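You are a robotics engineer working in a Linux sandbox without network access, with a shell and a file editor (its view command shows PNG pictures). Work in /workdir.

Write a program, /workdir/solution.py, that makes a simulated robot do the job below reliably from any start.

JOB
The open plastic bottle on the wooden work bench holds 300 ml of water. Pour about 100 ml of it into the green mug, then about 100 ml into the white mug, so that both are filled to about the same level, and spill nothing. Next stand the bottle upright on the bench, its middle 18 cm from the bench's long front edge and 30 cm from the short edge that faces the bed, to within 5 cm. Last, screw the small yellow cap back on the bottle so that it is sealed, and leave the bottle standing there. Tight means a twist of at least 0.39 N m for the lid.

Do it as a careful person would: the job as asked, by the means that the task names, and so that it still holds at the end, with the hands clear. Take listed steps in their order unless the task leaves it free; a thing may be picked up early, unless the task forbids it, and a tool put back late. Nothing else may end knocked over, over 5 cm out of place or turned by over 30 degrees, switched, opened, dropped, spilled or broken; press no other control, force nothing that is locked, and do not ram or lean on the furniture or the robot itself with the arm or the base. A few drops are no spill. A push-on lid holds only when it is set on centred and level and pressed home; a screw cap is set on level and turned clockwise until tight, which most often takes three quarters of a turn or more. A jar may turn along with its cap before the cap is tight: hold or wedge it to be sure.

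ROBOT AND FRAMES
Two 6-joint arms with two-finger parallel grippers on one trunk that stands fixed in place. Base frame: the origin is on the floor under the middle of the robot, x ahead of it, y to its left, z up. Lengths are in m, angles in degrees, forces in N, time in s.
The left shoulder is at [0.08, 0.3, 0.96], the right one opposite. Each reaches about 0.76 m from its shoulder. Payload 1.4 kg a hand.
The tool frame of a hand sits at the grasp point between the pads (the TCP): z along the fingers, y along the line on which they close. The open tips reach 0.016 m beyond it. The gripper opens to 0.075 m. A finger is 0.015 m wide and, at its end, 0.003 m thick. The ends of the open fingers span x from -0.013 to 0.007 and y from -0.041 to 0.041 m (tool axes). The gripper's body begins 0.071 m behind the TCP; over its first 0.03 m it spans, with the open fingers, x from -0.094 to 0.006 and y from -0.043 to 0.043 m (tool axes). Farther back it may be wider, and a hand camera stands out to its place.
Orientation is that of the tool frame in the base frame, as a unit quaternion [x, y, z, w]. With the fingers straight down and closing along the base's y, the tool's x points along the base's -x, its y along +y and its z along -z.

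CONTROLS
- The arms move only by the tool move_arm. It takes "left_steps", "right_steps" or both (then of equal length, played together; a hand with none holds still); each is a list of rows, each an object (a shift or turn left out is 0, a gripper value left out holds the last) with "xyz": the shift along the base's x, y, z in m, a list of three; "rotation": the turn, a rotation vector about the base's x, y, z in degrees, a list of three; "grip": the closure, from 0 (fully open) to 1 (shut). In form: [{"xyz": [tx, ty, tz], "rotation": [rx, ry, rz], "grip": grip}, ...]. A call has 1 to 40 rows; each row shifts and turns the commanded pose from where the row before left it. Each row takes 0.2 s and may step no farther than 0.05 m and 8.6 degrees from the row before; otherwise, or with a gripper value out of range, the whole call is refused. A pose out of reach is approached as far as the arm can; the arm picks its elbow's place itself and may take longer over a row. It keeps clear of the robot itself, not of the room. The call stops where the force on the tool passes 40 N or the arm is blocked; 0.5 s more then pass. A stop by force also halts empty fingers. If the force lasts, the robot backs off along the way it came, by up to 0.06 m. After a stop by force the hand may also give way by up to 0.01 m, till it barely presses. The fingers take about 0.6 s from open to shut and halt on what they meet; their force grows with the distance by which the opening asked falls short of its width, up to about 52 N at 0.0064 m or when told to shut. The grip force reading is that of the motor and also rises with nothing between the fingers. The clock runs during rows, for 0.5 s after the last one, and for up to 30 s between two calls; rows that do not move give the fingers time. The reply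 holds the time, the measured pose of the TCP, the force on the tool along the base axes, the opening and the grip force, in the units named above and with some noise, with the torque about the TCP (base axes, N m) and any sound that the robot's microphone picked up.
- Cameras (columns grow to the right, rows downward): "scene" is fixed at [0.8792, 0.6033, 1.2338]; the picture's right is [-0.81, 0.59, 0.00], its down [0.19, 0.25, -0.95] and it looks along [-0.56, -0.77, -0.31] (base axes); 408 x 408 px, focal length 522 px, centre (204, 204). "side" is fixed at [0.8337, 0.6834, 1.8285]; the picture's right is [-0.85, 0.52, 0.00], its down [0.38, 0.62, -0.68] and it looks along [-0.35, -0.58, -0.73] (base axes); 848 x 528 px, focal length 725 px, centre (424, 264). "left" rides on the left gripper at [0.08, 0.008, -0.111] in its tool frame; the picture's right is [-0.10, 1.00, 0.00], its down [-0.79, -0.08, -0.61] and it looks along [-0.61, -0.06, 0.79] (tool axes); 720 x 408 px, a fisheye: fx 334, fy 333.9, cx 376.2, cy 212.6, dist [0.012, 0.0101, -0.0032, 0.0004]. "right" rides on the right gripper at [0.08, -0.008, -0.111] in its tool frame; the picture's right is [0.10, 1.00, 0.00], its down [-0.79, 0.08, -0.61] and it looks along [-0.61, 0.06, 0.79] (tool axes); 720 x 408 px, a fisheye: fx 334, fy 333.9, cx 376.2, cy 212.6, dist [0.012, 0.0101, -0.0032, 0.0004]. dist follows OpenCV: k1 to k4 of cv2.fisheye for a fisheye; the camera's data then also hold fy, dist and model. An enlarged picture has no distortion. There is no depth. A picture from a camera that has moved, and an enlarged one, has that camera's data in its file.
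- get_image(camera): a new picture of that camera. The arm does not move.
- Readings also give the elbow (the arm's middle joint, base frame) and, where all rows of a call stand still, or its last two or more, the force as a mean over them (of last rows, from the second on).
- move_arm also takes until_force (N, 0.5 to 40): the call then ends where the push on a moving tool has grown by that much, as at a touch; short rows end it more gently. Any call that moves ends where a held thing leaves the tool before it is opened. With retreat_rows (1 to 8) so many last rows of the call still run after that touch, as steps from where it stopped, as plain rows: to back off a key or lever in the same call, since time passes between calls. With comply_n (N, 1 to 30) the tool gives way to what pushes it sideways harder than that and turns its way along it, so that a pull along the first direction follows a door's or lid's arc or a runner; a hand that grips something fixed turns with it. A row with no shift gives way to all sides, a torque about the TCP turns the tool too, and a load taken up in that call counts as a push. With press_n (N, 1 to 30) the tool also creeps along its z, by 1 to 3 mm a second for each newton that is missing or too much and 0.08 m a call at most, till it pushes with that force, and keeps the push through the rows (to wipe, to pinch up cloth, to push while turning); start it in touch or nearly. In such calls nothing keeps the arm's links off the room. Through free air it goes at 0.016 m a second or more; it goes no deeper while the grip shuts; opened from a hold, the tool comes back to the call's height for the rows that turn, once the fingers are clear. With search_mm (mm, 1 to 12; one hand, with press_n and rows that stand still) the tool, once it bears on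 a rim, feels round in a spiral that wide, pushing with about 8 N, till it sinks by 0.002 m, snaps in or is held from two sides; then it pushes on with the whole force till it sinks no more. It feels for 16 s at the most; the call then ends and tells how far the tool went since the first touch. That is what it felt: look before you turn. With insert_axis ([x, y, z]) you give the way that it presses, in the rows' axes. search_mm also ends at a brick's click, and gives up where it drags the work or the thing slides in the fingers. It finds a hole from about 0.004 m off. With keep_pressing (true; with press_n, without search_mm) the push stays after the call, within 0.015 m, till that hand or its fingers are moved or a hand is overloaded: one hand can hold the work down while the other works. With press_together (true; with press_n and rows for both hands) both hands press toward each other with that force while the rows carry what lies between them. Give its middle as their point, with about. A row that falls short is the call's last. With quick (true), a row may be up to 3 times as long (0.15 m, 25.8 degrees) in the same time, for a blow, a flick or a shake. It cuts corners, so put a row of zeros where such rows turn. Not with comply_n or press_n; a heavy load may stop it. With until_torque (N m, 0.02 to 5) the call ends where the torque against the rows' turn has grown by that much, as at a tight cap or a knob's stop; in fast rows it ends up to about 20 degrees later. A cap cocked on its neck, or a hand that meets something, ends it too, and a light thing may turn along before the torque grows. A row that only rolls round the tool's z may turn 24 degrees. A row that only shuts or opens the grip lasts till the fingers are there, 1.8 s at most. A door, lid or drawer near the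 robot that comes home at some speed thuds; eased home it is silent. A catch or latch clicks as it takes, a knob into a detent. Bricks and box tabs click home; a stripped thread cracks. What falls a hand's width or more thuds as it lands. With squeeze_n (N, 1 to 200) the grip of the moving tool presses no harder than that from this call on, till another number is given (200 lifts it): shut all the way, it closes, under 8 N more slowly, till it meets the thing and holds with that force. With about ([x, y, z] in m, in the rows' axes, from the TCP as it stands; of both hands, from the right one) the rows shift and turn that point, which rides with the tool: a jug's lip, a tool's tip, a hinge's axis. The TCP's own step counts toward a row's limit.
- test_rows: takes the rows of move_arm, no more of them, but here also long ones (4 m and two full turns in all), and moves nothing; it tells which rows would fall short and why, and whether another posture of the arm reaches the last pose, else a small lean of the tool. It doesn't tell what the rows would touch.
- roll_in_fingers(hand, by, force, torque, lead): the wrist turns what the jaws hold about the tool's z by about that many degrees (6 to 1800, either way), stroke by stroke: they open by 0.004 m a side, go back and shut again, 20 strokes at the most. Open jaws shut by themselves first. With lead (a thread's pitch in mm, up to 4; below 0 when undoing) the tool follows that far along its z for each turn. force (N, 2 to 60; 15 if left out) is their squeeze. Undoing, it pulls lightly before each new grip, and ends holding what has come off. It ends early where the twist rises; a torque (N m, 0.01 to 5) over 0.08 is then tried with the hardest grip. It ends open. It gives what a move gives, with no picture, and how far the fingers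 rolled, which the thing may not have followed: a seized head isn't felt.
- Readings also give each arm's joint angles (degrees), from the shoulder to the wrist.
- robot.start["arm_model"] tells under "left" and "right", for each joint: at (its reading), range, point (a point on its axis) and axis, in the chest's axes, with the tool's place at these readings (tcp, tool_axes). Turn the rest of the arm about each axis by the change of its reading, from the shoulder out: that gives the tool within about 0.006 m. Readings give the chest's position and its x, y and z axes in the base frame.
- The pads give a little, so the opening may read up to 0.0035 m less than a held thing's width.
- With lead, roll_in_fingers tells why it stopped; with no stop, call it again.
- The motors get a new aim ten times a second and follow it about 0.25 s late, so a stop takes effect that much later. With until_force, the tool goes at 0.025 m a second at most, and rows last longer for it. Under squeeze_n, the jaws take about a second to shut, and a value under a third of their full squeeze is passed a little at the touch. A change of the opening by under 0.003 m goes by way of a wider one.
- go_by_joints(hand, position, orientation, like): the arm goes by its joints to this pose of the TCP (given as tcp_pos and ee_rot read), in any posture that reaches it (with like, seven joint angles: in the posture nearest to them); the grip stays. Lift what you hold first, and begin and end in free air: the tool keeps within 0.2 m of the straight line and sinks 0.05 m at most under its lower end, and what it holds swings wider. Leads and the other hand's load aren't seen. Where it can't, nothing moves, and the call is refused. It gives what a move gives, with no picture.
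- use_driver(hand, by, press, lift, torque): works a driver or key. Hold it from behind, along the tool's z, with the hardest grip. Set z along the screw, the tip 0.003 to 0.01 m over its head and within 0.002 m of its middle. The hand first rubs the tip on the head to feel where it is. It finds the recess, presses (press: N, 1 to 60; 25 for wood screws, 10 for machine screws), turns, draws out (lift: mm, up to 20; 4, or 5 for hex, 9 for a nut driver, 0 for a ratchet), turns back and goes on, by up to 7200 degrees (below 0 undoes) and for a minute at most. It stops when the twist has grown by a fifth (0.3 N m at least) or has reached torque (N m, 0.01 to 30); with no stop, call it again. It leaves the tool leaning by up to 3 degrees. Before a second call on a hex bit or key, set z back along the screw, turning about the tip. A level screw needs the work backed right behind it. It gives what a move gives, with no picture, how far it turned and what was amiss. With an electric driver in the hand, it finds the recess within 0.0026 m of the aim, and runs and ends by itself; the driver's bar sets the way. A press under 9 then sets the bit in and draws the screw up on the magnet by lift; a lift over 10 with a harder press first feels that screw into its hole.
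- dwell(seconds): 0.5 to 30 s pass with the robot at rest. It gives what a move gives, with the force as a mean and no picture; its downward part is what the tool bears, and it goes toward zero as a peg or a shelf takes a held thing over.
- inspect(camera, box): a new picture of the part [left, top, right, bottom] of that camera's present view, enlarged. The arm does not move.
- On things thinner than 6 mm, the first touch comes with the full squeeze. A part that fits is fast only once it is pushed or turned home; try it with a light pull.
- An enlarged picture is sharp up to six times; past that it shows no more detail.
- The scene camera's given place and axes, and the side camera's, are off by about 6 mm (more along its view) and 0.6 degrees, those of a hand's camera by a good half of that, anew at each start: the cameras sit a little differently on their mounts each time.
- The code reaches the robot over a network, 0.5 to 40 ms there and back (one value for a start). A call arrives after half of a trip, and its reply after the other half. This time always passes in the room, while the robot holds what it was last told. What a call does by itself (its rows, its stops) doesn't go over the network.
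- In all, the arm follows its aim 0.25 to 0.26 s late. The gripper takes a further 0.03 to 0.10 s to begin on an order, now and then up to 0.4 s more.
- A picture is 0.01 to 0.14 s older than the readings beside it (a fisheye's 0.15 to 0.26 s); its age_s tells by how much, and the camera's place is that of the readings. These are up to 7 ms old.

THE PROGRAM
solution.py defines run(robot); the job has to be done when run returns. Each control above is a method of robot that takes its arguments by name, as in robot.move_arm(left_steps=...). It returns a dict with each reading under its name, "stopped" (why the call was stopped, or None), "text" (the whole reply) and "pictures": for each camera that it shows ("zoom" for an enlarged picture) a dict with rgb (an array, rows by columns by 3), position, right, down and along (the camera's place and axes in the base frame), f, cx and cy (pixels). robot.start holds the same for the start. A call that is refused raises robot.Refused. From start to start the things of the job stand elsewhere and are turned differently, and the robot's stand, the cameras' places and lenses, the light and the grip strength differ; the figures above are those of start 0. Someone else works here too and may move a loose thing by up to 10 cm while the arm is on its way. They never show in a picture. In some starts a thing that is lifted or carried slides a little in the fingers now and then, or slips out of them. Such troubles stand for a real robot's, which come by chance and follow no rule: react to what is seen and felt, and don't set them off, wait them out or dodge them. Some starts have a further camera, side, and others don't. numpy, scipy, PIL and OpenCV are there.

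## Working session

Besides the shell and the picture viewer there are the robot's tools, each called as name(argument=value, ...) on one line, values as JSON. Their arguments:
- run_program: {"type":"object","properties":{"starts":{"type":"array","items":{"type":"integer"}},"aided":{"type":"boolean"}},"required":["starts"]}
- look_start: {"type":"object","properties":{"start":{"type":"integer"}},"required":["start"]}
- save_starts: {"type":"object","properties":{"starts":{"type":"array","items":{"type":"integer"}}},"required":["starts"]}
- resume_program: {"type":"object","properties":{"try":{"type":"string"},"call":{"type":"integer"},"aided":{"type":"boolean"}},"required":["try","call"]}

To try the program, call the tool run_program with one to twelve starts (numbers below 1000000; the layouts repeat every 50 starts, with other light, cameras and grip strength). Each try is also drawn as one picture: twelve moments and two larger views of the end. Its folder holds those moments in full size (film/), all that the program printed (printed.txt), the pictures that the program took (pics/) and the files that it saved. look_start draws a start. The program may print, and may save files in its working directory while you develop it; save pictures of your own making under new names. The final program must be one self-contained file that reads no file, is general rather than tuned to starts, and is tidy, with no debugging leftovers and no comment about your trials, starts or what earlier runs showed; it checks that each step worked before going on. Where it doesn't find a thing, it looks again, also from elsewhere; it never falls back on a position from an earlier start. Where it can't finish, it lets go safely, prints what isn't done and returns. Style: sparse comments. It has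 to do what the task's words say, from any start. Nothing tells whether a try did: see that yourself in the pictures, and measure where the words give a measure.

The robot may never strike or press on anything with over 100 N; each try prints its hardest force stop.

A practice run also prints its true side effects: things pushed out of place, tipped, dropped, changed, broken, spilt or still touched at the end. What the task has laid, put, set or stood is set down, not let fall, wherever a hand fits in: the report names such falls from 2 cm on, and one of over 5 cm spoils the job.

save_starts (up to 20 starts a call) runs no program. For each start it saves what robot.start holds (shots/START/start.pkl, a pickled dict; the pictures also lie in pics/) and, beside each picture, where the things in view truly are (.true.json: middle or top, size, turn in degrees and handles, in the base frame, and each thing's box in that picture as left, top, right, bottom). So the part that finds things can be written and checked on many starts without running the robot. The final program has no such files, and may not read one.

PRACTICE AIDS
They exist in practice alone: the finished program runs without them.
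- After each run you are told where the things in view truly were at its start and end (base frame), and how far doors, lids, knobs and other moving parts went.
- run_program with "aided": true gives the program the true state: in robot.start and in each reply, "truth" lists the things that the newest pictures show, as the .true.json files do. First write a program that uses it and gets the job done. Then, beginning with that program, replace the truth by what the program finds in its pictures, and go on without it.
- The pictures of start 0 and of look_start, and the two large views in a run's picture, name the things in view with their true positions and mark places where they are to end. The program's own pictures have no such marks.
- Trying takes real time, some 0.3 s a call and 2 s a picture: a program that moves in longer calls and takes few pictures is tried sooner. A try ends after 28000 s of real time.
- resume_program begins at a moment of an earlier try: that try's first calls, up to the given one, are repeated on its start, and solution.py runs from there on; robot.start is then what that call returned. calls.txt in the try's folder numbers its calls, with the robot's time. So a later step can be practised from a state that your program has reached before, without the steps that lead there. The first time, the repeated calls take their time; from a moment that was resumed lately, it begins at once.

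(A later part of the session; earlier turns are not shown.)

```bash
cd /workdir; cat src/ways.py src/see.py src/devlog.py
```

```text
GRIP_HEIGHT = 0.092
MOUTH_RADIUS = 0.012
FINGER_CORNER = np.array([0.007, 0.0, 0.016])
# Balls (height, radius) that cover the bottle.
BOTTLE_BALLS = np.array([(27, 37), (60, 35), (93, 35), (122, 34), (145, 27), (165, 21), (182, 16), (198, 17)]) / 1000
POUR_TILTS = np.radians([90, 70, 80, 55, 0, 20, 40, 95])


def moved(T, shift):
    return pose(T[:3, :3], T[:3, 3] + shift)


def yaw_of(T):
    """The way a hand with level jaws points."""
    return math.atan2(-T[0, 1], T[1, 1])


def dip_of(T):
    return -math.asin(T[2, 2])


def turned(T, yaw):
    return T @ pose(rot_z(yaw), 0 * UP)


def bottle_hold(dip, height):
    """The bottle's pose in the tool frame of a hand that grips it from the side."""
    return inverse(pose(heading(0, dip), [0.024 - 0.055 * dip, 0, height]))


CARRYING = [bottle_hold(0.28, GRIP_HEIGHT), bottle_hold(0.4, GRIP_HEIGHT)]
STEADYING = [bottle_hold(0.4, 0.072), *CARRYING]


def cap_grip(foot, yaw, dip):
    """Tool pose with the fingers' lowest corners beside the cap, just above its lower edge."""
    R = heading(yaw, dip)
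    return pose(R, foot + rot_z(yaw) @ [0.001, 0, 0.002] - R @ FINGER_CORNER)


def backed_off(T, distance, height=0.0):
    return moved(T, rot_z(yaw_of(T)) @ [-distance, 0, height])


def squared_up(hold):
    """A held thing's pose in the tool frame, turned about its own axis so that x follows the fingers."""
    z = hold[:3, 2]
    y = unit(np.cross(z, UP))
    return pose(np.c_[np.cross(y, z), y, z], hold[:3, 3])


def bottle_balls(hold):
    return np.c_[apply(hold, BOTTLE_BALLS[:, :1] * UP), BOTTLE_BALLS[:, 1]]


def best_first(options):
    return [choice for _, choice in sorted(options, key=lambda option: -option[0])]


def first(choices, complaint):
    if not len(choices):
        raise Trouble(complaint)
    return choices[0]


class PourWay:
    """How the bottle tips toward a mug: which way, with the hand on which side, and how high."""

    def __init__(self, mug, azimuth, spin, height):
        self.mug, self.azimuth, self.spin, self.height = mug, azimuth, spin, height

    def bottle(self, tilt):
        lip, waist = np.array([MOUTH_RADIUS, 0, BOTTLE_HEIGHT]), GRIP_HEIGHT * UP
        x = -0.012 - (rot_y(max(tilt, math.radians(55))) @ (lip - waist) + rot_y(tilt) @ waist)[0]
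        height = MUG_HEIGHT + self.height + 0.04 * max(math.cos(tilt), 0)
        z = max(height - (rot_y(tilt) @ lip)[2], 0.02 + BOTTLE_RADIUS * math.sin(tilt))
        return turned(standing(self.mug), self.azimuth) @ pose(rot_y(tilt) @ rot_z(self.spin), [x, 0, z])


class Planner:
    """Chooses grips, ways and viewpoints that are in reach and clear."""

    def __init__(self, body):
        self.body, self.scene = body, body.scene

    def room(self, arm, poses, ignore, opening=None, least=0.0):
        """Joint reserve and gap along some poses, or None where one of them is out of reach or blocked."""
        path, reserve, gap = [], math.pi, 1.0
        for T in poses:
            path.append(arm.joints_for(T))
            reserve = min(reserve, self.body.reserve(arm, path[-1]))
            if reserve < JOINT_RESERVE + 0.03:
                return None
        for joints in path:
            gap = min(gap, self.body.clearance(arm, joints, (*ignore, "other arm"), opening))
            if gap < least:
                return None
        return reserve, gap

    def bottle_grips(self, arm, xy, holds):
        """Tool poses round a bottle standing at xy, the best first."""
        options = []
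        for turn in np.radians(np.arange(-90, 91, 10)):
            for rank, hold in enumerate(holds):
                T = turned(standing(xy), arm.bearing(xy) + turn) @ inverse(hold)
                room = self.room(arm, [T, backed_off(T, 0.085, 0.02), raised(T, 0.03)], ["bottle", "load"], 0.075, 0.006)
                if room:
                    options.append((min(room[0], 0.25) + 10 * min(room[1], 0.03) - 0.05 * abs(turn) - 0.1 * rank, T))
        return best_first(options)

    def cap_grips(self, arm):
        """Tool poses at the cap on the bench, the best first."""
        foot, options = standing(self.scene.place["cap"])[:3, 3], []
        for dip in np.radians(np.arange(36, 52, 2)):
            for turn in np.radians(np.arange(-60, 61, 4)):
                T = cap_grip(foot, arm.bearing(foot) + turn, dip)
                room = self.room(arm, [T, backed_off(T, 0.01, 0.05)], ["cap", "bench"], 0.055, 0.005)
                if room:
                    options.append((min(room[0], 0.25) + 15 * min(room[1], 0.025) - abs(dip - 0.72) - 0.05 * abs(turn), T))
        return best_first(options)

    def stroke(self, arm, xy, dip, holder_joints):
        """The widest range of yaws, highest first, over which a hand can turn a cap on the bottle."""
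        foot = apply(standing(xy), (BOTTLE_HEIGHT - 0.01) * UP)
        yaws = arm.bearing(foot) + np.radians(np.arange(80, -81, -5))
        free = []
        for yaw in yaws:
            path = [arm.joints_for(raised(cap_grip(foot, yaw, dip), height)) for height in (0.0, 0.05)]
            free.append(min(self.body.reserve(arm, q) for q in path) > 0.2 and
                        self.body.clearance(arm, path[0], ["bottle", "cap", "load"], 0.05, holder_joints) > 0.002)
        runs, count = ndimage.label(free)
        return yaws[runs == 1 + np.bincount(runs)[1:].argmax()] if count else yaws[:0]

    def steadying_grips(self, arm, xy, dip):
        """Tool poses round the standing bottle that leave the other hand room at the cap, the best first."""
        options = []
        for rank, T in enumerate(self.bottle_grips(arm, xy, STEADYING)):
            yaws = self.stroke(self.body.other(arm), xy, dip, arm.joints_for(T))
            if len(yaws) > 4:
                options.append((min(len(yaws), 14) - 0.2 * rank, T))
            if len(yaws) >= 14:
                break
        return best_first(options)

    def is_free(self, xy):
        """Whether the bottle can stand at xy."""
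        front, end = rot_z(-self.scene.yaw)[:2, :2] @ xy - self.scene.edges
        axis = apply(standing(xy), [0.01 * UP, 0.06 * UP])
        gaps = [gap.min() for name, gap in self.body.gaps_to_things(axis).items() if name != "bottle"]
        return 0.05 < front < (0.27 if end > 0.44 else 0.39) and end > 0.05 and min(gaps) > BOTTLE_RADIUS + 0.012

    def handover_place(self, arm, hold, near, goal):
        """A free place away from the goal where one hand can stand the bottle for the other."""
        places = near + grid((-0.3, 0.31), (-0.3, 0.31), 0.03)
        for xy in sorted(places, key=lambda xy: np.linalg.norm(xy - near)):
            if (np.linalg.norm(xy - goal) > 0.07 and self.is_free(xy) and len(self.bottle_grips(arm, xy, [hold])) > 2
                    and len(self.bottle_grips(self.body.other(arm), xy, CARRYING[:1])) > 2):
                return xy
        raise Trouble("there is no place to pass the bottle to the other hand")

    def final_place(self, goal):
        """The place at or next to the goal that leaves both hands the most room for the cap."""
        options, known = [], dict(self.scene.place)
        for shift in sorted(grid((-0.024, 0.025), (-0.024, 0.025), 0.012), key=np.linalg.norm):
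            xy = self.scene.place["bottle"] = goal + shift
            if self.is_free(xy):
                counts = [(len(self.cap_grips(arm)), self.body.other(arm)) for arm in self.body.arms.values()]
                count = max([count for count, holder in counts if count and self.steadying_grips(holder, xy, 0.65)] + [0])
                options.append((min(count, 8) + 10 * (count > 0) - 100 * np.linalg.norm(shift), xy))
                if count >= 8:
                    break
        self.scene.place = known
        return first(best_first(options), "the bottle's place is not free")

    def pour_ways(self, arm, name, hold):
        """Ways to pour into a mug with their merits, the best first."""
        options, held = [], arm.held
        arm.held = bottle_balls(hold)
        for azimuth in np.radians(np.arange(0, 360, 10)):
            for spin in np.radians([-90, -75, -60, -45, 45, 60, 75, 90]):
                way = PourWay(self.scene.place[name], azimuth, spin, 0.014)
                room = self.room(arm, (way.bottle(t) @ inverse(hold) for t in POUR_TILTS), ["bottle"], 0.062, 0.007)
                if room:
                    options.append((min(room[0], 0.25) + 20 * room[1], way))
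        arm.held = held
        return sorted(options, key=lambda option: -option[0])

    def pouring(self, arm, name, hold):
        """The best way to pour into a mug while the other arm looks into it: merit, way and that arm's posture."""
        watcher, mug = self.body.other(arm), standing(self.scene.place[name])
        ways = self.pour_ways(arm, name, hold)
        views = self.views(watcher, apply(mug, 0.08 * UP), (44, 75), (0.17, 0.5)) if ways else []
        walls = [inner_wall(mug, eye, 0.024, 12) for _, eye in views]
        views = [(*view, wall[seen]) for view, (wall, seen) in zip(views, walls)]
        best = (0.0, None, None)
        for merit, way in ways[:40]:
            busy = [arm.joints_for(way.bottle(tilt) @ inverse(hold)) for tilt in POUR_TILTS]
            balls = np.r_[np.c_[arm_balls(arm, busy[0], 0.062, False)], bottle_balls(way.bottle(POUR_TILTS[0]))]
            for joints, eye, wall in views:
                most = merit + 0.3 * (0.5 - np.linalg.norm(eye - mug[:3, 3]))
                if most + 0.06 * min(len(wall), 9) <= best[0]:
                    continue
                seen = in_sight(eye, wall, balls + [0, 0, 0, 0.004]).sum()
                if seen >= 3 and most + 0.06 * min(seen, 9) > best[0] and all(
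                        self.body.clearance(watcher, joints, ["bottle"], other_joints=q) > 0.02 for q in busy):
                    best = (most + 0.06 * min(seen, 9), way, joints)
        return best

    def carry(self, arm, goal, ignore=()):
        """A clear path that keeps the hand as level as it is, as low and direct as may be."""
        start = arm.tool
        middle = blend(start, goal, 2)[0]
        options = [(lift, shift) for lift in (0.0, 0.05, 0.11, 0.15) for shift in grid((-0.15, 0.16), (-0.15, 0.16), 0.05)]
        for lift, shift in sorted(options, key=lambda option: 1.5 * option[0] + np.linalg.norm(option[1])):
            level = max(min(start[2, 3], goal[2, 3]) + lift, start[2, 3], goal[2, 3])
            vias = [raised(T, level - T[2, 3]) for T in (start, moved(middle, [*shift, 0]), goal)]
            path = self.body.trace(arm, straight(start, *vias, goal))
            if path and self.body.is_clear(arm, path, 0.018, ignore):
                return path
        return None

    def views(self, arm, target, elevations, distances, count=5000):
        """Some postures in reach that show the target clear of the fingers, each with its camera's place."""
        found = []
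        low = [math.radians(elevations[0]), distances[0], -2.2, -math.pi, -0.7, 0.1]
        high = [math.radians(elevations[1]), distances[1], 2.2, math.pi, 0.7, 0.38]
        for elevation, distance, turn, roll, aside, above in np.random.default_rng(0).uniform(low, high, (count, 6)):
            look = rot_z(arm.bearing(target) + turn) @ rot_y(elevation)
            eye = target - distance * look[:, 0]
            camera = look @ rot_x(roll) @ rot_z(aside) @ rot_y(-above) @ np.array([[0.0, 0, 1], [1, 0, 0], [0, 1, 0]])
            joints = arm.joints_for(pose(camera, eye) @ inverse(arm.mount))
            if self.body.reserve(arm, joints) > 0.08:
                found.append((joints, eye))
        return found

    def fresh_view(self, arm, xy, earlier):
        """A clear posture that shows a place on the bench from a side that the earlier pictures do not."""
        target = apply(standing(xy), 0.05 * UP)
        balls = np.c_[arm_balls(self.body.other(arm), self.body.other(arm).joints)]
        options = [(min(np.linalg.norm(unit(eye - target) - unit(picture.eye - target)) for picture in earlier), joints)
                   for joints, eye in self.views(arm, target, (35, 65), (0.28, 0.48), 1500)
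                   if self.body.clearance(arm, joints) > 0.03 and in_sight(eye, target, balls)
                   and arm_balls(arm, joints)[0][:, 2].min() > BENCH_Z + BOTTLE_HEIGHT + 0.035]
        return (best_first(options) + [HOME])[0]


def in_sight(eye, points, balls):
    """Which points the eye sees past some balls."""
    rays = (points - eye)[..., None, :]
    along = ((rays * (balls[:, :3] - eye)).sum(-1) / (rays ** 2).sum(-1)).clip(0, 1)
    return (np.linalg.norm(eye + along[..., None] * rays - balls[:, :3], axis=-1) > balls[:, 3]).all(-1)


def inner_wall(mug, eye, heights, count):
    """Points on a mug's far inner wall, and which of them the eye sees over the near rim."""
    local = apply(inverse(mug), eye)
    turn = math.atan2(-local[1], -local[0]) + np.linspace(-1.1, 1.1, count)
    wall = circle_points(0.0335 + 0.02 * heights, heights, turn)
    at_rim = wall + (local - wall) * (MUG_HEIGHT - wall[..., 2:]) / (local[2] - wall[..., 2:])
    return apply(mug, wall), np.linalg.norm(at_rim[..., :2], axis=-1) < 0.034


def water_level(picture, mug, balls):
    """Height of the waterline in a mug, below which its wall looks bluer; None where none shows."""
    heights = np.arange(0.011, 0.06, 0.0004)
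    wall, seen = inner_wall(mug, picture.eye, heights[:, None], 120)
    uv = picture.project(wall)
    seen = ndimage.minimum_filter(seen & picture.shows(uv) & in_sight(picture.eye, wall, balls), (9, 5))
    redness = np.log(sample(picture.smooth, uv) + 4) @ [1, 0, -1]
    steps = np.ma.array(5.5 * ndimage.gaussian_filter(redness, (2.2, 2), order=(1, 0)), mask=~seen)
    steps = ndimage.gaussian_filter1d(np.ma.median(steps, axis=1).filled(0) * ramp(seen.sum(1), 8, 30), 2)
    picture.steps = steps  #DEV
    if steps.max() < 0.022:
        return None
    peak = (steps - steps.max() / 3).clip(0) * (np.abs(heights - heights[steps.argmax()]) < 0.005)
    return heights @ peak / peak.sum()


class LabelPrint:
    """The print on the held bottle's label, by which the hand's own camera follows the bottle in the fingers."""

    RISE, TURN = 0.0004, 0.014

    def __init__(self, picture, hold):
        eye = apply(inverse(picture.tool @ hold), picture.eye)
        self.facing = math.atan2(eye[1], eye[0])
        self.pattern = self.unwrap(picture, hold)

    def unwrap(self, picture, hold, below=0, around=0):
        heights = 0.066 + self.RISE * np.arange(-below, 106 + around)
        turn = self.facing + self.TURN * np.arange(-56 - around, 57 + around)
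        uv = picture.project(apply(picture.tool @ hold, circle_points(BOTTLE_RADIUS, heights[:, None], turn)))
        red = np.log(sample(picture.smooth, uv)[..., 0] + 8)
        detail = cv2.GaussianBlur(red, (0, 0), 1.2) - cv2.GaussianBlur(red, (0, 0), 4)
        detail /= np.sqrt(cv2.GaussianBlur(detail ** 2, (0, 0), 6) + 0.002)
        return detail * ndimage.minimum_filter(picture.shows(uv), 9)

    def follow(self, picture, hold):
        """The bottle's present pose in the tool frame, and how well the print agrees with it, from 0 to 1."""
        match = cv2.matchTemplate(self.unwrap(picture, hold, 150, 24), self.pattern, cv2.TM_CCORR)
        row, col = np.unravel_index(match.argmax(), match.shape)
        hold = hold @ pose(rot_z((col - 24) * self.TURN), (row - 150) * self.RISE * UP)
        middle = pose(rot_z(self.facing), circle_points(0.029, 0.087, self.facing))

        def nudged(step):
            return hold @ middle @ shifted(np.eye(4), step * [0.008, 0.02, 0.02, 0.0006, 0.0002, 0.0002]) @ inverse(middle)

        for _ in range(10):
            misfit = (self.pattern - self.unwrap(picture, hold)).ravel()
            J = np.array([self.unwrap(picture, nudged(step)) - self.unwrap(picture, nudged(-step))
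                          for step in np.eye(6)]).reshape(6, -1) / 2
            weighted = J / (1 + (misfit / 0.7) ** 2)
            hold = nudged(np.linalg.solve(weighted @ J.T + 0.1 * np.eye(6), weighted @ misfit))
        return hold, (self.pattern * self.unwrap(picture, hold)).sum() / (self.pattern ** 2).sum()

import pickle
class Logged:
    def __init__(self, robot):
        self._r = robot; self.log = []; self.start = robot.start; self.Refused = robot.Refused
        self.log.append(('start', {}, self._strip(robot.start)))
    def _strip(self, o):
        d = {k: v for k, v in o.items() if k != 'pictures'}
        d['pictures'] = {c: {a: b for a, b in p.items() if a != 'rgb'} for c, p in o.get('pictures', {}).items()}
        return d
    def __getattr__(self, name):
        f = getattr(self._r, name)
        def g(**kw):
            try:
                o = f(**kw)
            except self._r.Refused as e:
                self.log.append((name, kw, {'refused': str(e)})); raise
            self.log.append((name, kw, self._strip(o)))
            return o
        return g
    def note(self, **kw):
        self.log[-1][2].setdefault('notes', {}).update(kw)
    def save(self):
        pickle.dump(self.log, open('log.pkl', 'wb'))
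    def checkpoint(self, name, obj):
        import io, zlib
        _module()
        class P(pickle.Pickler):
            def persistent_id(_, o):
                if o is self: return 'robot'
                if isinstance(o, np.ndarray) and o.size > 200000 and o.dtype == np.uint8: return o.shape
        f = io.BytesIO(); P(f).dump(obj)
        open(f'ck_{name}_{len(self.log) - 1}.pkl', 'wb').write(zlib.compress(f.getvalue()))
def _module():
    import sys, types
    m = types.ModuleType('<run_path>'); m.__dict__.update(globals()); sys.modules['<run_path>'] = m
def restore(data, robot):
    import io, zlib
    _module()
    class U(pickle.Unpickler):
        def persistent_load(_, k): return robot if k == 'robot' else np.zeros(k, np.uint8)
    return U(io.BytesIO(zlib.decompress(data))).load()
def say(*a):
    with np.printoptions(precision=4, suppress=True, linewidth=200), open('say.txt', 'a') as f:
        print(*[round(float(x), 4) if isinstance(x, (float, np.floating)) else x for x in a], file=f)
def truth(body, name):
    for x in body.reply.get('truth', []):
        if x['name'] == name: return f"<{x['centre']} {x['tilt']} {x['yaw']:.0f}>"
    return ''
```

```bash
cd /workdir; cat src/pic.py src/find.py; cat dev.py ck.sh tmp/base.py
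```

```text
def camera_pose(data):
    R = Rotation.from_matrix(np.c_[data["right"], data["down"], data["along"]]).as_matrix()
    return pose(R, data["position"])


def box_corners(xs, ys, zs):
    return np.array([[x, y, z] for x in xs for y in ys for z in zs], float)


def hand_solids(opening):
    """Convex pieces of a gripper, as corner points in its tool frame."""
    half = opening / 2
    fingers = [np.r_[box_corners((-0.004, 0.007), (s * half, s * (half + 0.003)), (0.016,)),
                     box_corners((-0.08, 0.008), (s * (half + 0.002), s * (half + 0.025)), (-0.052, -0.068))]
               for s in (1, -1)]
    return fingers + [box_corners((-0.094, 0.006), (-0.045, 0.045), (-0.062, -0.09))]


def sample(image, uv):
    shape = uv.shape[:-1]
    flat = np.ascontiguousarray(uv, np.float32).reshape(-1, 2)
    count = len(flat)
    flat = np.pad(flat, ((0, 1024 - count % 1024), (0, 0))).reshape(-1, 1024, 2)
    out = cv2.remap(image, flat, None, cv2.INTER_LINEAR, borderMode=cv2.BORDER_CONSTANT)
    return out.reshape((-1,) + image.shape[2:])[:count].reshape(shape + image.shape[2:])


def ramp(x, low, high):
    return np.clip((x - low) / (high - low), 0, 1)


def colour_classes(tint):
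    """How far a tint counts as wood, green, pale and yellow."""
    red, blue, light = np.moveaxis(tint, -1, 0)
    green = ramp(-red - 0.45 * blue, 0.15, 0.3) * ramp(-red, 0.17, 0.3)
    pale = ramp(blue, 0.25, 0.45) * ramp(-red, -0.02, 0.08) * (1 - green)
    yellow = ramp(-blue, 0.2, 0.45) * ramp(red, -0.3, -0.2) * ramp(light, -0.8, -0.5)
    wood = ramp(-blue, -0.5, -0.3) * ramp(-np.abs(red), -0.25, -0.15) * ramp(light, -0.9, -0.6)
    return np.stack([wood, green, pale, yellow], -1)


class Picture:
    """A hand camera's picture, with the pose that the camera truly had."""

    def __init__(self, data, arm, other, depth=math.inf):
        self.rgb = np.asarray(data["rgb"], np.float32)
        self.dist = data.get("dist")
        scale = 0.5 if self.dist is None else 1.0
        self.rgb = cv2.resize(self.rgb, None, fx=scale, fy=scale, interpolation=cv2.INTER_AREA)
        self.smooth = cv2.GaussianBlur(self.rgb, (0, 0), 0.8)
        self.focal = np.array([data["f"], data.get("fy", data["f"])]) * scale
        self.centre = np.array([data["cx"], data["cy"]]) * scale - 0.5
        self.given = camera_pose(data)
        self.arm, self.other, self.depth = arm, other, depth
        self.q, self.play, self.load, self.opening = arm.q.copy(), arm.play.copy(), arm.load, arm.opening
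        self.other_q, self.other_opening, self.other_held = other.q.copy(), other.opening, other.held
        self.T = arm.camera(self)[0]

    @property
    def eye(self):
        return self.T[:3, 3]

    @property
    def tool(self):
        return self.T @ inverse(self.arm.mount)

    def stretch(self, angle):
        return 1 + np.polyval(list(self.dist[::-1]) + [0], angle * angle)

    def project(self, points):
        d = (np.asarray(points) - self.eye) @ self.T[:3, :3]
        if self.dist is None:
            return d[..., :2] / np.maximum(d[..., 2:], 1e-4) * self.focal + self.centre
        r = np.hypot(d[..., 0], d[..., 1]) + 1e-12
        angle = np.minimum(np.arctan2(r, d[..., 2]), 2.0)
        return d[..., :2] * (angle * self.stretch(angle) / r)[..., None] * self.focal + self.centre

    def bearings(self, uv):
        xy = (np.asarray(uv, float) - self.centre) / self.focal
        r = np.linalg.norm(xy, axis=-1, keepdims=True) + 1e-12
        angle = np.arctan(r)
        if self.dist is not None:
            for _ in range(8):
                angle = r / self.stretch(angle)
        return np.concatenate([xy / r * np.sin(angle), np.cos(angle)], -1)

    def pixel_size(self, points):
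        return np.linalg.norm(points - self.eye, axis=-1) / self.focal[0]

    def paint(self, mask, corners):
        """Blank out what of a convex solid lies nearer than the picture's subject."""
        t = np.linspace(0, 1, 9)[:, None, None, None]
        points = (corners[:, None] * t + corners[None] * (1 - t)).reshape(-1, 3)
        rays = points - self.eye
        points = points[(unit(rays) @ self.T[:3, 2] > 0.05) & (np.linalg.norm(rays, axis=1) < self.depth)]
        if len(points) > 2:
            uv = np.clip(self.project(points), -30000, 30000).round().astype(np.int32)
            cv2.fillConvexPoly(mask, cv2.convexHull(uv), 0)

    @cached_property
    def clear(self):
        """1 where the picture shows the room rather than the robot."""
        rows, cols = self.rgb.shape[:2]
        mask = np.ones((rows, cols), np.uint8)
        if self.dist is not None:
            v, u = np.ogrid[:rows, :cols]
            mask[np.hypot(u - self.centre[0], v - self.centre[1]) > 1.1 * self.focal[0]] = 0
        for solid in hand_solids(self.opening):
            self.paint(mask, apply(self.tool, solid))
        joints = self.other_q + self.other.model[:6]
        tool, points = self.other.tool_at(joints), chain(self.other.side, joints)[1]
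        wrist = box_corners((-0.085, -0.015), (-0.03, 0.03), (-0.09, -0.2))
        camera = box_corners((-0.02, 0.102), (-0.012, 0.012), (-0.108, -0.134))
        held = [ball[:3] + box_corners(*[(-0.8 * ball[3], 0.8 * ball[3])] * 3) for ball in self.other_held]
        for solid in hand_solids(self.other_opening) + [wrist, camera] + held:
            self.paint(mask, apply(tool, solid))
        ball = box_corners(*[(-0.033, 0.033)] * 3)
        for a, b in zip(points[1:4], points[2:5]):
            self.paint(mask, np.r_[a + ball, b + ball])
        size = 5 if self.dist is None else 21
        mask = cv2.erode(mask, cv2.getStructuringElement(cv2.MORPH_ELLIPSE, (size, size)))
        mask[:2] = mask[-2:] = mask[:, :2] = mask[:, -2:] = 0
        return mask

    def shows(self, uv):
        return sample(self.clear, uv) > 0

    def tint(self, rgb):
        """Log colour relative to the bench top: redness, blueness and brightness."""
        haze = 0.12 * self.arm.wood[1]
        return np.log((rgb + haze) / (self.arm.wood + haze)) @ np.float32([[1, 0, 0], [-1, -1, 1], [0, 1, 0]])

    def colours_at(self, points):
        """Colour classes at points in space, and whether the picture shows them."""
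        uv = self.project(points)
        return colour_classes(self.tint(sample(self.smooth, uv))), self.shows(uv)

    @cached_property
    def lines(self):
        """Straight edges: the normal of each one's plane of sight, its direction and its length."""
        grey = self.smooth @ np.float32([0.5, 0.4, 0.1])
        grey = (255 * np.clip(grey / np.percentile(grey, 99), 0, 1) ** 0.7).astype(np.uint8)
        ends = cv2.createLineSegmentDetector(cv2.LSD_REFINE_STD, 0.8, 0.6, 1.2).detect(grey)[0]
        ends = np.zeros((0, 2, 2)) if ends is None else ends.reshape(-1, 2, 2)
        length = np.linalg.norm(ends[:, 0] - ends[:, 1], axis=1)
        keep = (length > 16) & self.shows(ends.mean(1))
        a, b = self.bearings(ends[keep, 0]), self.bearings(ends[keep, 1])
        return unit(np.cross(a, b)), unit(b - a), length[keep]

    def match(self, points, normals, contrast, slack):
        """Seek the picture's edge near each outline point.

        Returns its offset along the normal, a robust weight, whether the point is in view, and whether it fits.
        """
        pixel = self.pixel_size(points)
        reach = max(3, math.ceil(slack / pixel.mean()))
        steps = np.arange(-reach - 3, reach + 3.1, 0.5)
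        uv = self.project(points[:, None] + normals[:, None] * (pixel[:, None] * steps)[..., None])
        rgb, shown = sample(self.smooth, uv), self.shows(uv)
        inner, outer = (rgb[:, :-12] + rgb[:, 3:-9]) / 2, (rgb[:, 9:-3] + rgb[:, 12:]) / 2
        shown = shown[:, :-12] & shown[:, 12:]
        drop = contrast(self.tint(inner), self.tint(outer)) * shown
        best = (np.sqrt(drop.clip(0)) * (1 - 0.3 * (steps[6:-6] / reach) ** 2)).argmax(1)
        change = (outer - inner)[np.arange(len(best)), best]
        slope = (np.gradient(rgb, axis=1) * change[:, None]).sum(2).clip(0) ** 2
        offset = steps[best + 6]
        for _ in range(3):
            window = slope * np.exp(-((steps - offset[:, None]) / 2.0) ** 2) + 1e-9
            offset = window @ steps / window.sum(1)
        seen = shown[:, 2 * reach]
        found = seen & (drop.max(1) > 1) & (np.abs(offset) < reach)
        weight = found / (1 + (offset / (0.3 * reach)) ** 2) / (0.8 * pixel)
        return offset * pixel, weight, seen, found & (np.abs(offset) < 1.5)


BENCH_Z = 0.76
MUGS = ("green mug", "white mug")
THINGS = (*MUGS, "bottle", "cap")
WOOD, GREEN, PALE, YELLOW = np.eye(4)
MUG_RADIUS, MUG_HEIGHT = 0.039, 0.095
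BOTTLE_RADIUS, BOTTLE_HEIGHT = 0.032, 0.213
CAP_RADIUS, CAP_HEIGHT = 0.016, 0.013
FINGERTIPS = np.array([[0.006, 0.039, 0.0155], [0.006, -0.039, 0.0155]])
# How far a thing's pose may differ from what is expected: turn and shift.
STANDING = np.array([0.003, 0.003, 0.001, 0.03, 0.03, 0.001])
NEARBY = np.array([0.003, 0.003, 0.001, 0.006, 0.006, 0.004])
FOUND = 0.42


def greener(inner, outer):
    return (outer - inner)[..., 0] / 0.12


def paler(inner, outer):
    return (inner - outer) @ [-2.5, 5.0, 0.0]


def yellower(inner, outer):
    return (outer - inner)[..., 1] / 0.2


def bluer(inner, outer):
    return (inner - outer) @ [-4.0, 4.0, -1.0]


def unlike(inner, outer):
    return np.linalg.norm(inner - outer, axis=-1) / 0.15


def woodier(inner, outer):
    return (colour_classes(inner) - colour_classes(outer)) @ WOOD / 0.45


# Profiles as (radius, height) corners, and how each stands out from what lies behind it.
MUG_PROFILE = [(0.0368, 0.0015), (0.0378, 0.0025), (0.0396, 0.093), (0.039, 0.0944), (0.0376, 0.095)]
LOOKS = {"green mug": (MUG_PROFILE, greener),
         "white mug": (MUG_PROFILE, paler),
         "label": ([(0.032, 0.062), (0.032, 0.111)], paler),
         "ring": ([(0.0156, 0.1965), (0.0156, 0.2005)], yellower),
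         "cap": ([(0.0158, 0.0), (0.0156, 0.0108), (0.0142, 0.0125)], yellower)}


def circle_points(radius, height, turn):
    return np.stack(np.broadcast_arrays(radius * np.cos(turn), radius * np.sin(turn), height), -1)


def outline(profile, T, eye, count=48):
    """Silhouette of a convex solid of revolution: points and outward normals."""
    turn = np.linspace(0, 2 * math.pi, 72, endpoint=False)
    points = apply(T, np.concatenate([circle_points(r, z, turn) for r, z in profile]))
    ahead = unit(points.mean(0) - eye)
    across = unit(np.cross(ahead, T[:3, 2] + 1e-3))
    flat = (points - eye) @ np.c_[across, np.cross(ahead, across)] / ((points - eye) @ ahead)[:, None]
    hull = cv2.convexHull(flat.astype(np.float32), returnPoints=False).ravel()
    hull = np.r_[hull, hull[0]]
    run = np.r_[0, np.cumsum(np.linalg.norm(np.diff(flat[hull], axis=0), axis=1))]
    at = np.interp((np.arange(count) + 0.5) / count * run[-1], run, np.arange(len(run)))
    a, b = points[hull[at.astype(int)]], points[hull[at.astype(int) + 1]]
    edge = a + (b - a) * (at % 1)[:, None]
    return edge, unit(np.cross(b - a, edge - eye))


def band_contours(profile, T, eye, contrasts):
    """The near side of a band round the bottle: its lower edge, its upper edge and its two ends."""
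    (radius, low), (_, high) = profile
    local = apply(inverse(T), eye)
    facing, half = math.atan2(local[1], local[0]), math.acos(min(radius / math.hypot(*local[:2]), 0.9))
    parts = []
    for height, sense in ((low, -1), (high, 1)):
        arc = apply(T, circle_points(radius, height, facing + np.linspace(-0.85, 0.85, 24) * half))
        parts.append((arc, sense * unit(np.cross(np.gradient(arc, axis=0), arc - eye))))
    ends = circle_points(radius, np.linspace(low, high, 12)[2:-2, None], facing + np.array([-half, half])).reshape(-1, 3)
    parts.append((apply(T, ends), unit(ends * [1, 1, 0]) @ T[:3, :3].T))
    return [(*part, contrast) for part, contrast in zip(parts, contrasts)]


def contours(name, T, picture):
    """Edges that a thing should show, each as points, outward normals and a contrast."""
    if name == "bottle":
        return contours("label", T, picture) + contours("ring", T, picture)
    profile, contrast = LOOKS[name]
    if name in ("label", "ring") and picture.dist is None:
        return band_contours(profile, T, picture.eye, [bluer, bluer, unlike] if name == "label" else [yellower] * 3)
    pixels = profile[0][0] / picture.pixel_size(apply(T, profile[0][1] * UP))
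    return [(*outline(profile, T, picture.eye, int(np.clip(1.5 * pixels, 16, 80))), contrast)]


def fit_pose(name, T, pictures, spread, slack):
    """Pull a thing's outline onto the pictures' edges.

    Returns its pose, the share of the outline that fits, and the share that is in view.
    """
    expected = T
    for reach in slack * np.array([1, 1, 0.5, 0.5, 0.25, 0.25, 0, 0]):
        H, g = np.diag(spread ** -2), pose_difference(expected, T) * spread ** -2
        results = []
        for picture in pictures:
            for points, normals, contrast in contours(name, T, picture):
                offset, weight, seen, fits = picture.match(points, normals, contrast, reach)
                J = np.c_[np.cross(points - T[:3, 3], normals), normals] * (weight / (2 + 600 * reach))[:, None]
                H, g = H + J.T @ J, g + J.T @ (offset * weight / (2 + 600 * reach))
                results.append([fits, seen])
        T = shifted(T, np.linalg.solve(H, g))
    return (T, *np.concatenate(results, axis=1).mean(1))


def standing(xy):
    return pose(np.eye(3), [xy[0], xy[1], BENCH_Z])


def probes(name):
    """Colour tests round a standing thing: toward the camera, sideways, height, class weights."""
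    if name == "cap":
        around = ((0.04, 0), (-0.04, 0), (0, 0.028), (0, -0.028))
        return [(0, 0, 0.011, 4 * YELLOW)] + [(near, side, 0.007, -YELLOW) for near, side in around]
    if name == "bottle":
        tests = [(0.018, s * 0.025, z, PALE) for s in (-1, 1) for z in (0.07, 0.1)]
        tests += [(0, s * 0.04, z, -0.5 * PALE) for s in (-1, 1) for z in (0.07, 0.1)]
        return tests + [(-0.02, 0, 0.108, PALE), (0.03, 0, 0.07, PALE), (0, 0, 0.185, -PALE), (0.032, 0, 0.045, -PALE)]
    wall = GREEN if name == "green mug" else PALE
    tests = [(0.03, s * 0.025, z, wall) for s in (-1, 1) for z in (0.02, 0.045, 0.075)]
    tests += [(0, s * 0.052, z, -wall) for s in (-1, 1) for z in (0.03, 0.07)]
    return tests + [(-0.015, 0, 0.095, 2 * PALE), (-0.045, 0, 0.108, -2 * PALE), (0.055, 0, 0, -2 * wall)]


def likeness(name, pictures, places):
    tests = probes(name)
    near, side, height = np.array([test[:3] for test in tests]).T
    weights = np.array([test[3] for test in tests])
    total, count = 0.0, 0.0
    for picture in pictures:
        toward = unit(picture.eye[:2] - places)[:, None]
        xy = places[:, None] + near[:, None] * toward + side[:, None] * (toward[..., ::-1] * [-1, 1])
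        colours, seen = picture.colours_at(np.dstack([xy, BENCH_Z + height + 0 * xy[..., 0]]))
        total = total + seen * (colours * weights).sum(2)
< truncated lines 318-384 >
...2 else None

    def measure(self, name, xy, pictures, slack=0.012):
        """Where a thing stands near xy and how well its outline fits there, from 0 to 1."""
        fits = [fit_pose(name, standing(xy), [picture], STANDING, slack) for picture in pictures]
        places, good, shown = (np.array(part) for part in zip(*[(T[:2, 3], *shares) for T, *shares in fits]))
        weights = good ** 4 + 1e-9
        return weights @ places / weights.sum(), good.sum() / (shown.sum() + 0.2)

    def search(self, name, pictures, near=None):
        """The place where a thing's colours and outline fit best, and how well, from 0 to 1."""
        places = self.on_bench(*grid((0.01, 0.56), (0.01, 0.9), 0.008).T)[:, :2]
        if near is not None:
            places = places[np.linalg.norm(places - near, axis=1) < 0.16]
        for other, xy in self.place.items():
            if other != name and "cap" not in (name, other):
                places = places[np.linalg.norm(places - xy, axis=1) > 0.06]
        scores = likeness(name, pictures, places)
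        best = (None, 0.0)
        for _ in range(6):
            peak = places[scores.argmax()]
            scores[np.linalg.norm(places - peak, axis=1) < 0.04] = -1
            around = peak + grid((-0.012, 0.013), (-0.012, 0.013), 0.002)
            fine = likeness(name, pictures, around)
            if fine.max() > max(0.15, best[1] ** 2):
                xy, share = self.measure(name, around[fine >= fine.max() - 0.03].mean(0), pictures)
                best = max(best, (xy, math.sqrt(fine.max() * share)), key=lambda found: found[1])
        return best

    def locate(self, name, pictures, anywhere=False):
        """Where the pictures show a thing that was found before, or None."""
        xy, share = self.measure(name, self.place[name], pictures)
        score = math.sqrt(max(likeness(name, pictures, xy[None])[0], 0) * share)
        if score < 0.55:
            elsewhere, better = self.search(name, pictures, None if anywhere else self.place[name])
            if better > score + 0.1:
                xy, score = elsewhere, better
        self.scores[name] = (round(score, 2), round(1000 * float(np.linalg.norm(xy - self.place[name]))))  #DEV
        return xy if score > FOUND else None

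    def find_handle(self, name, pictures):
        turn = np.radians(np.arange(0, 360, 5))
        points = circle_points(np.array([0.06, 0.07, 0.071, 0.06]), [0.079, 0.066, 0.05, 0.03], turn[:, None])
        total, count = 0.0, 2.0
        for picture in pictures:
            colours, seen = picture.colours_at(apply(standing(self.place[name]), points))
            total = total + (colours @ (GREEN if name == "green mug" else PALE) * seen).sum(1)
            count = count + seen.sum(1)
        self.handle[name] = turn[ndimage.uniform_filter1d(total / count, 3, mode="wrap").argmax()]

    def line_terms(self, picture, slack):
        """Furniture edges run along the bench's sides or upright: misfits and their derivatives."""
        normal, along, length = picture.lines
        normal, along = normal @ picture.T[:3, :3].T, along @ picture.T[:3, :3].T
        axes = rot_z(self.yaw)
        lever = np.maximum(np.abs(along @ axes), 0.2)
        best = (np.abs(normal @ axes) / lever).argmin(1)
        lever, axes = lever[np.arange(len(best)), best], axes.T[best]
        misfit = (normal * axes).sum(1) / lever
        noise = np.hypot(0.002, 0.35 / length)
        weight = 1 / noise / (1 + (misfit / np.maximum(2 * noise, slack)) ** 2)
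        return misfit * weight, np.cross(normal, axes) * (weight / lever)[:, None]

    def landmarks(self, picture):
        for name, xy in self.place.items():
            for part in contours(name, standing(xy), picture):
                yield (name, *part)
        for k in range(2 * (self.edges is not None)):
            inward, along = rot_z(self.yaw).T[[k, 1 - k]]
            run = np.arange(0.02, (0.9, 0.42)[k], 0.015)
            points = self.on_bench(run * k, run * (1 - k))
            if picture.eye @ inward > self.edges[k] + 0.01:
                yield k, points, unit(np.cross(points - picture.eye, along)) * (2 * k - 1), woodier

    def calibrate(self, pictures, slacks):
        """Fit the arms' models, the pictures' poses, the bench and the things' places all together."""
        sizes = {**dict.fromkeys(pictures, 6), **dict.fromkeys(self.place, 2), "yaw": 1, 0: 1, 1: 1,
                 **dict.fromkeys(self.arms.values(), len(MODEL_PRIOR))}
        ends = np.cumsum(list(sizes.values()))
        slots = {key: np.arange(end - size, end) for (key, size), end in zip(sizes.items(), ends)}
        tie = 1 / np.repeat([math.radians(0.05), 0.0004], 3)
        tips = {arm: fingertip_bearings([p for p in pictures if p.arm is arm]) for arm in self.arms.values()}

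        def add(misfit, slopes):
            index = np.concatenate([slots[key] for key in slopes])
            J = np.column_stack(list(slopes.values()))
            H[np.ix_(index, index)] += J.T @ J
            g[index] += J.T @ misfit

        for slack in slacks:
            H, g = 100.0 * np.eye(ends[-1]), np.zeros(ends[-1])
            for arm in self.arms.values():
                add(arm.prior @ arm.model, {arm: arm.prior})
                for tip, bearing in zip(apply(inverse(arm.mount), FINGERTIPS), tips[arm]):
                    across = (np.eye(3) - np.outer(bearing, bearing)) / 0.0003
                    add(across @ tip, {arm: np.c_[np.zeros((3, 6)), np.cross(across, tip), -across, np.zeros((3, 3))]})
            for picture in pictures:
                expected, slope = picture.arm.camera(picture)
                add(tie * pose_difference(picture.T, expected), {picture: np.diag(tie), picture.arm: -slope * tie[:, None]})
                misfit, slope = self.line_terms(picture, 2 * slack)
                add(misfit, {picture: np.c_[slope, 0 * slope], "yaw": -slope[:, 2]})
                for key, points, normals, contrast in self.landmarks(picture):
                    offset, weight = picture.match(points, normals, contrast, slack)[:2]
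                    push = normals * weight[:, None]
                    slopes = {picture: np.c_[np.cross(points - picture.eye, push), push]}
                    if key in self.place:
                        slopes[key] = -push[:, :2]
                    else:
                        slopes.update({key: -push @ rot_z(self.yaw)[:, key], "yaw": np.cross(push, points)[:, 2]})
                    add(offset * weight, slopes)
            step = -np.linalg.solve(H, g)
            self.yaw += step[slots["yaw"]][0]
            for picture in pictures:
                picture.T = shifted(picture.T, step[slots[picture]])
            for name in self.place:
                self.place[name] = self.place[name] + step[slots[name]]
            for arm in self.arms.values():
                arm.model += step[slots[arm]]
            if self.edges is not None:
                self.edges += step[np.r_[slots[0], slots[1]]]
import sys,glob,pickle,os
os.environ.setdefault('OPENBLAS_NUM_THREADS','1')
for f in ['kin','arm','pic','find','plan','ways','see','task']:
    if os.path.exists(f'/workdir/src/{f}.py'): exec(compile(open(f'/workdir/src/{f}.py').read(),f'/workdir/src/{f}.py','exec'))
from mont import mont
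np.set_printoptions(precision=3,suppress=True,linewidth=170)
rad=np.radians;deg=np.degrees
def rgb(f): return cv2.cvtColor(cv2.imread(f),cv2.COLOR_BGR2RGB)
def bgr(p): return cv2.cvtColor(p.rgb.round().astype(np.uint8),cv2.COLOR_RGB2BGR)
def load(run,upto=None):
    L=pickle.load(open(run+'/log.pkl','rb'));s=L[0][2]
    files=sorted((f for f in glob.glob(run+'/pics/*.png') if '/000_' not in f),key=lambda f:int(os.path.basename(f).split('_')[0]))
    arms={a:Arm(a,s) for a in SIDES};P=[];n=0;truth={}
    for k,(name,kw,o) in enumerate(L):
        if 'left_tcp_pos' in o:
            for a in SIDES: arms[a].read(o)
        if len(P)<2:
          for x in o.get('truth',[]):
            key={'water bottle':'bottle','lid':'cap','front of the bench':'bench'}.get(x['name'])
            if x['name']=='mug': key='green' if x['centre'][1]>0 else 'white'
            if key:
                x=dict(x)
                if x['name']=='mug': x['xy']=np.array(x['centre'][:2])-0.019*np.array([math.cos(rad(x['yaw'])),math.sin(rad(x['yaw']))])
                elif key!='bench': x['xy']=np.array(x['centre'][:2])
                truth.setdefault(key,x)
        if name in('get_image','inspect') and 'refused' not in o:
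            a=kw['camera'];d=dict(list(o['pictures'].values())[0]);d['rgb']=rgb(files[n]);n+=1
            if a in SIDES:
                p=Picture(d,arms[a],arms[OTHER[a]]);p.call=k;p.truth=o.get('truth');p.file=files[n-1];p.notes=o.get('notes',{});P.append(p)
                if len(P)==upto: break
    return arms,P,truth,L
def circle(c,r,n=60):
    t=np.linspace(0,2*np.pi,n);return np.array(c)+r*np.c_[np.cos(t),np.sin(t),0*t]
def draw(im,p,X,col=(0,0,255),k=1):
    cv2.polylines(im,[np.clip(((p.project(X)+.5)*k-.5)*16,-1e5,1e5).round().astype(np.int32)],False,col,1,cv2.LINE_AA,4)
def rect(p,T,rs,zs,ppm=4000,grid=0.01):
    """picture rectified on the tangent-silhouette surface of a solid of revolution with pose T"""
    e=apply(inverse(T),p.eye);D=math.hypot(*e[:2]);t=np.r_[e[:2]/D,0];s=np.cross(UP,t)
    r,z=np.meshgrid(np.arange(rs[0],rs[1],1/ppm),np.arange(zs[1],zs[0],-1/ppm))
    X=(r*np.sqrt(1-(r/D)**2))[...,None]*s+(r*r/D)[...,None]*t+z[...,None]*UP
    im=sample(bgr(p),p.project(apply(T,X))).copy()
    im=(255*(im/np.percentile(im,99.5)).clip(0,1)**0.9).astype(np.uint8)
    for zz in np.arange(math.ceil(zs[0]/grid)*grid,zs[1],grid):
        y=int(round((zs[1]-zz)*ppm));cv2.line(im,(0,y),(14,y),(0,255,255));cv2.line(im,(im.shape[1]-14,y),(im.shape[1],y),(0,255,255));cv2.putText(im,f'{zz*1000:.0f}',(15,y+4),0,0.4,(0,255,255))
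    for rr in np.arange(math.ceil(rs[0]/grid)*grid,rs[1],grid):
        x=int(round((rr-rs[0])*ppm));cv2.line(im,(x,0),(x,10),(0,255,255));cv2.line(im,(x,im.shape[0]-10),(x,im.shape[0]),(0,255,255));cv2.putText(im,f'{rr*1000:.0f}',(x-8,24),0,0.35,(0,255,255))
    return im
SL=np.array([12,12,8,8,5,5,2,2,2])/1000
def calibrate(arms,P,n=18):
    Q=P[:n];S=Scene(arms);S.learn_wood(Q);S.find_yaw(Q);S.calibrate(Q,np.geomspace(0.06,0.003,12));S.find_edges(Q);S.score={}
    for k in THINGS: S.place[k],S.score[k]=S.search(k,Q)
    S.calibrate(Q,SL)
    for p in P[n:]: p.T=p.arm.camera(p)[0]
    return S
def br(im,g=1.0):
    if not isinstance(im,np.ndarray): im=bgr(im)
    return (255*(im/np.percentile(im,99.7)).clip(0,1)**g).astype(np.uint8)
def plane(p,T,o,u,v,us,vs,ppm,grid=0.01,g=0.7):
    a,b=np.meshgrid(np.arange(*us,1/ppm),np.arange(*vs,1/ppm))
    im=br(sample(bgr(p),p.project(apply(T,np.array(o)+a[...,None]*np.array(u)+b[...,None]*np.array(v)))),g)
    for y in np.arange(math.ceil(vs[0]/grid)*grid,vs[1],grid):
        Y=int(round((y-vs[0])*ppm));cv2.putText(im,f'{y*1000:.0f}',(0,Y+4),0,0.35,(0,255,255))
        for x in np.arange(math.ceil(us[0]/grid)*grid,us[1],grid):
            X=int(round((x-us[0])*ppm));cv2.circle(im,(X,Y),1,(0,255,255),-1);cv2.putText(im,f'{x*1000:.0f}',(X-10,10),0,0.33,(0,255,255))
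    return im
def hcat(ims,out='tmp/m.png'):
    H=max(a.shape[0] for a in ims);im=np.hstack([np.pad(x,((0,H-x.shape[0]),(0,0),(0,0))) for x in ims])
    if out: cv2.imwrite(out,im)
    return im
def vcat(ims,out='tmp/m.png'):
    W=max(a.shape[1] for a in ims);cv2.imwrite(out,np.vstack([np.pad(x,((0,0),(0,W-x.shape[1]),(0,0))) for x in ims]))
KEY={'green mug':'green','white mug':'white','bottle':'bottle','cap':'cap'}
def overlay(p,name,T,slack=0,k=2,im=None):
    if im is None: im=cv2.resize(br(p,0.8),None,fx=k,fy=k,interpolation=cv2.INTER_CUBIC)
    for X,N,c in contours(name,T,p):
        o,w,seen,fits=p.match(X,N,c,slack)
        for a,b,ww,se,f in zip(p.project(X),p.project(X+N*o[:,None]),w,seen,fits):
            P2=lambda a:tuple(np.clip(((a+.5)*k-.5)*16,-1e6,1e6).round().astype(int))
            cv2.circle(im,P2(a),20,(0,255,0) if f else (0,0,255) if se else (255,0,0),-1,cv2.LINE_AA,4)
            if ww>0 and not f: cv2.line(im,P2(a),P2(b),(0,255,255),1,cv2.LINE_AA,4)
    return im
def ck(f):
    exec(open('/workdir/src/devlog.py').read(),globals());return restore(open(f,'rb').read(),None)
def load2(run,arms):
    """pictures of a resumed run"""
    L=pickle.load(open(run+'/log.pkl','rb'));P=[];n=0
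    files=sorted((f for f in glob.glob(run+'/pics/*.png') if '/000_' not in f),key=lambda f:int(os.path.basename(f).split('_')[0]))
    files=files[len(files)-sum(x[0] in('get_image','inspect') and 'refused' not in x[2] for x in L):]
    for k,(name,kw,o) in enumerate(L):
        if 'left_tcp_pos' in o:
            for a in SIDES: arms[a].read(o)
        if name in('get_image','inspect') and 'refused' not in o:
            a=kw['camera'];d=dict(list(o['pictures'].values())[0]);d['rgb']=rgb(files[n]);n+=1
            p=Picture(d,arms[a],arms[OTHER[a]]);p.call=k;p.file=files[n-1];P.append(p)
    return P,L
#!/bin/bash
# ck.sh file -> tmp/ck.py with CK bytes
python3 -c "
import sys,base64
open('/workdir/tmp/ck.py','w').write('\nimport base64\nCK=base64.b64decode(%r)\n'%base64.b64encode(open(sys.argv[1],'rb').read()))" $1; ls -la $1

SURVEY = {
    "left": [[-12, -26, 7, 82, 24, 24], [-75, -30, 6, 77, 48, 73], [-63, -72, 55, 38, 44, 110], [-24, -3, 17, 36, 36, 111], [29, 25, -42, 79, -31, 111], [40, -32, 21, 64, -21, 82], [40, -57, 48, 49, -59, -103], [-19, -10, 8, 69, -35, -18]],
    "right": [[59, -17, 9, 79, -34, 5], [51, -18, 22, 43, -57, -97], [97, -51, 30, 80, -71, -73], [-5, -57, 35, 60, -4, -75], [-16, 29, -42, 74, 18, -98], [-40, -1, 3, 63, 33, -102], [-12, -31, 21, 80, 41, -33], [-6, 4, 2, 81, 48, 37]]}
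def run(robot):
    np.set_printoptions(precision=4,suppress=True,linewidth=170)
    robot=Logged(robot)
    try: main(robot)
    finally: robot.save()
def survey(B):
    arms=B.arms;S=B.scene;P=[]
    B.follow({a:B.trace(a,straight(a.tool,raised(a.tool,0.09)))+[HOME] for a in arms.values()})
    P+=[B.picture(a) for a in arms.values()]
    for k in range(8):
        B.follow({a:[np.radians(SURVEY[s][k])] for s,a in arms.items()})
        P+=[B.picture(a) for a in arms.values()]
    S.learn_wood(P);S.find_yaw(P);S.calibrate(P,np.geomspace(0.06,0.003,12));S.find_edges(P)
    for n in THINGS: S.place[n],sc=S.search(n,P)
    S.calibrate(P,np.array([12,12,8,8,5,5,2,2,2])/1000)
    for n in MUGS: S.find_handle(n,P)
    print(*S.place.values())
    return P
def tr(B,name):
    for x in B.reply.get('truth',[]):
        if x['name']==name: return x
def line(B,a,T,speed=0.3,within=0.001):
    B.move(a,B.trace(a,straight(a.tool,T)),speed);B.settle(a,T,within)
def show(B,a,tag):
    c,b=tr(B,'lid'),tr(B,'water bottle');o=B.other(a)
    say(tag,c and (c['centre'],c['yaw'],c['tilt']),b and (b['centre'],b['yaw'],b['tilt']),a.opening,a.force,a.torque[2],o.torque[2],*[f'{k}={v}' for k,v in B.reply.items() if 'sound' in k or k=='stopped' and v])
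```

run_program(starts=[0], aided=true)

```text
start 0: the program ran to its end; ended at 158 s after 140 calls; force stops 0; side effects: none; picture: runs/020_start0/film.png
truly, at the start (base frame, m): water bottle middle [0.532, -0.08, 0.866], turned -166.0 degrees; mug middle [0.434, 0.155, 0.807], turned -171.0 degrees; mug middle [0.403, -0.247, 0.807], turned -35.0 degrees; front of the bench top [0.41, 0.45, 0.76], turned -90.0 degrees; purple sleep mask middle [0.651, 0.28, 0.763], its own corners [[0.619, 0.355, 0.763], [0.591, 0.224, 0.763], [0.678, 0.208, 0.763], [0.705, 0.335, 0.763]], 91% lying open; lid middle [0.64, 0.08, 0.766], turned -90.0 degrees; purple sleep mask middle [0.646, 0.55, 0.763], its own corners [[0.59, 0.61, 0.763], [0.609, 0.478, 0.763], [0.696, 0.491, 0.763], [0.678, 0.62, 0.763]], 91% lying open; blue sleep mask middle [0.798, 0.217, 0.768], its own corners [[0.847, 0.219, 0.763], [0.847, 0.219, 0.768], [0.762, 0.24, 0.768], [0.762, 0.241, 0.763]], 46% lying open
truly, at the end (base frame, m): water bottle middle [0.544, 0.051, 0.866], turned -108.0 degrees; mug middle [0.434, 0.155, 0.807], turned -171.0 degrees; mug middle [0.403, -0.247, 0.807], turned -35.0 degrees; front of the bench top [0.41, 0.45, 0.76], turned -90.0 degrees; lid middle [0.64, 0.08, 0.766], turned -90.0 degrees; purple sleep mask middle [0.651, 0.28, 0.763], its own corners [[0.619, 0.355, 0.763], [0.591, 0.224, 0.763], [0.678, 0.208, 0.763], [0.705, 0.335, 0.763]], 91% lying open; blue sleep mask middle [0.798, 0.217, 0.768], its own corners [[0.847, 0.219, 0.763], [0.847, 0.219, 0.768], [0.762, 0.24, 0.768], [0.762, 0.241, 0.763]], 46% lying open; upper mask drawer middle [0.926, -0.105, 0.898], slid to 0.0 (shut 0.0, open 0.17)
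truly, parts that move: right bench drawer slides from 0 (shut) to 390 (open) mm: 0 at the start, 0 to 0 on the way, 0 at the end; upper mask drawer slides from 0 (shut) to 170 (open) mm: 0 at the start, 0 to 0 on the way, 0 at the end; lower mask drawer slides from 0 (shut) to 170 (open) mm: 0 at the start, 0 to 0 on the way, 0 at the end
Trouble: the bottle has slipped in the fingers.
Trouble: the bottle has slipped in the fingers.
Trouble: the white mug is not where it was.
Giving up: the white mug is not where it was. Not done: pour into the green mug, pour into the white mug, stand the bottle at its place, screw the cap on.
```

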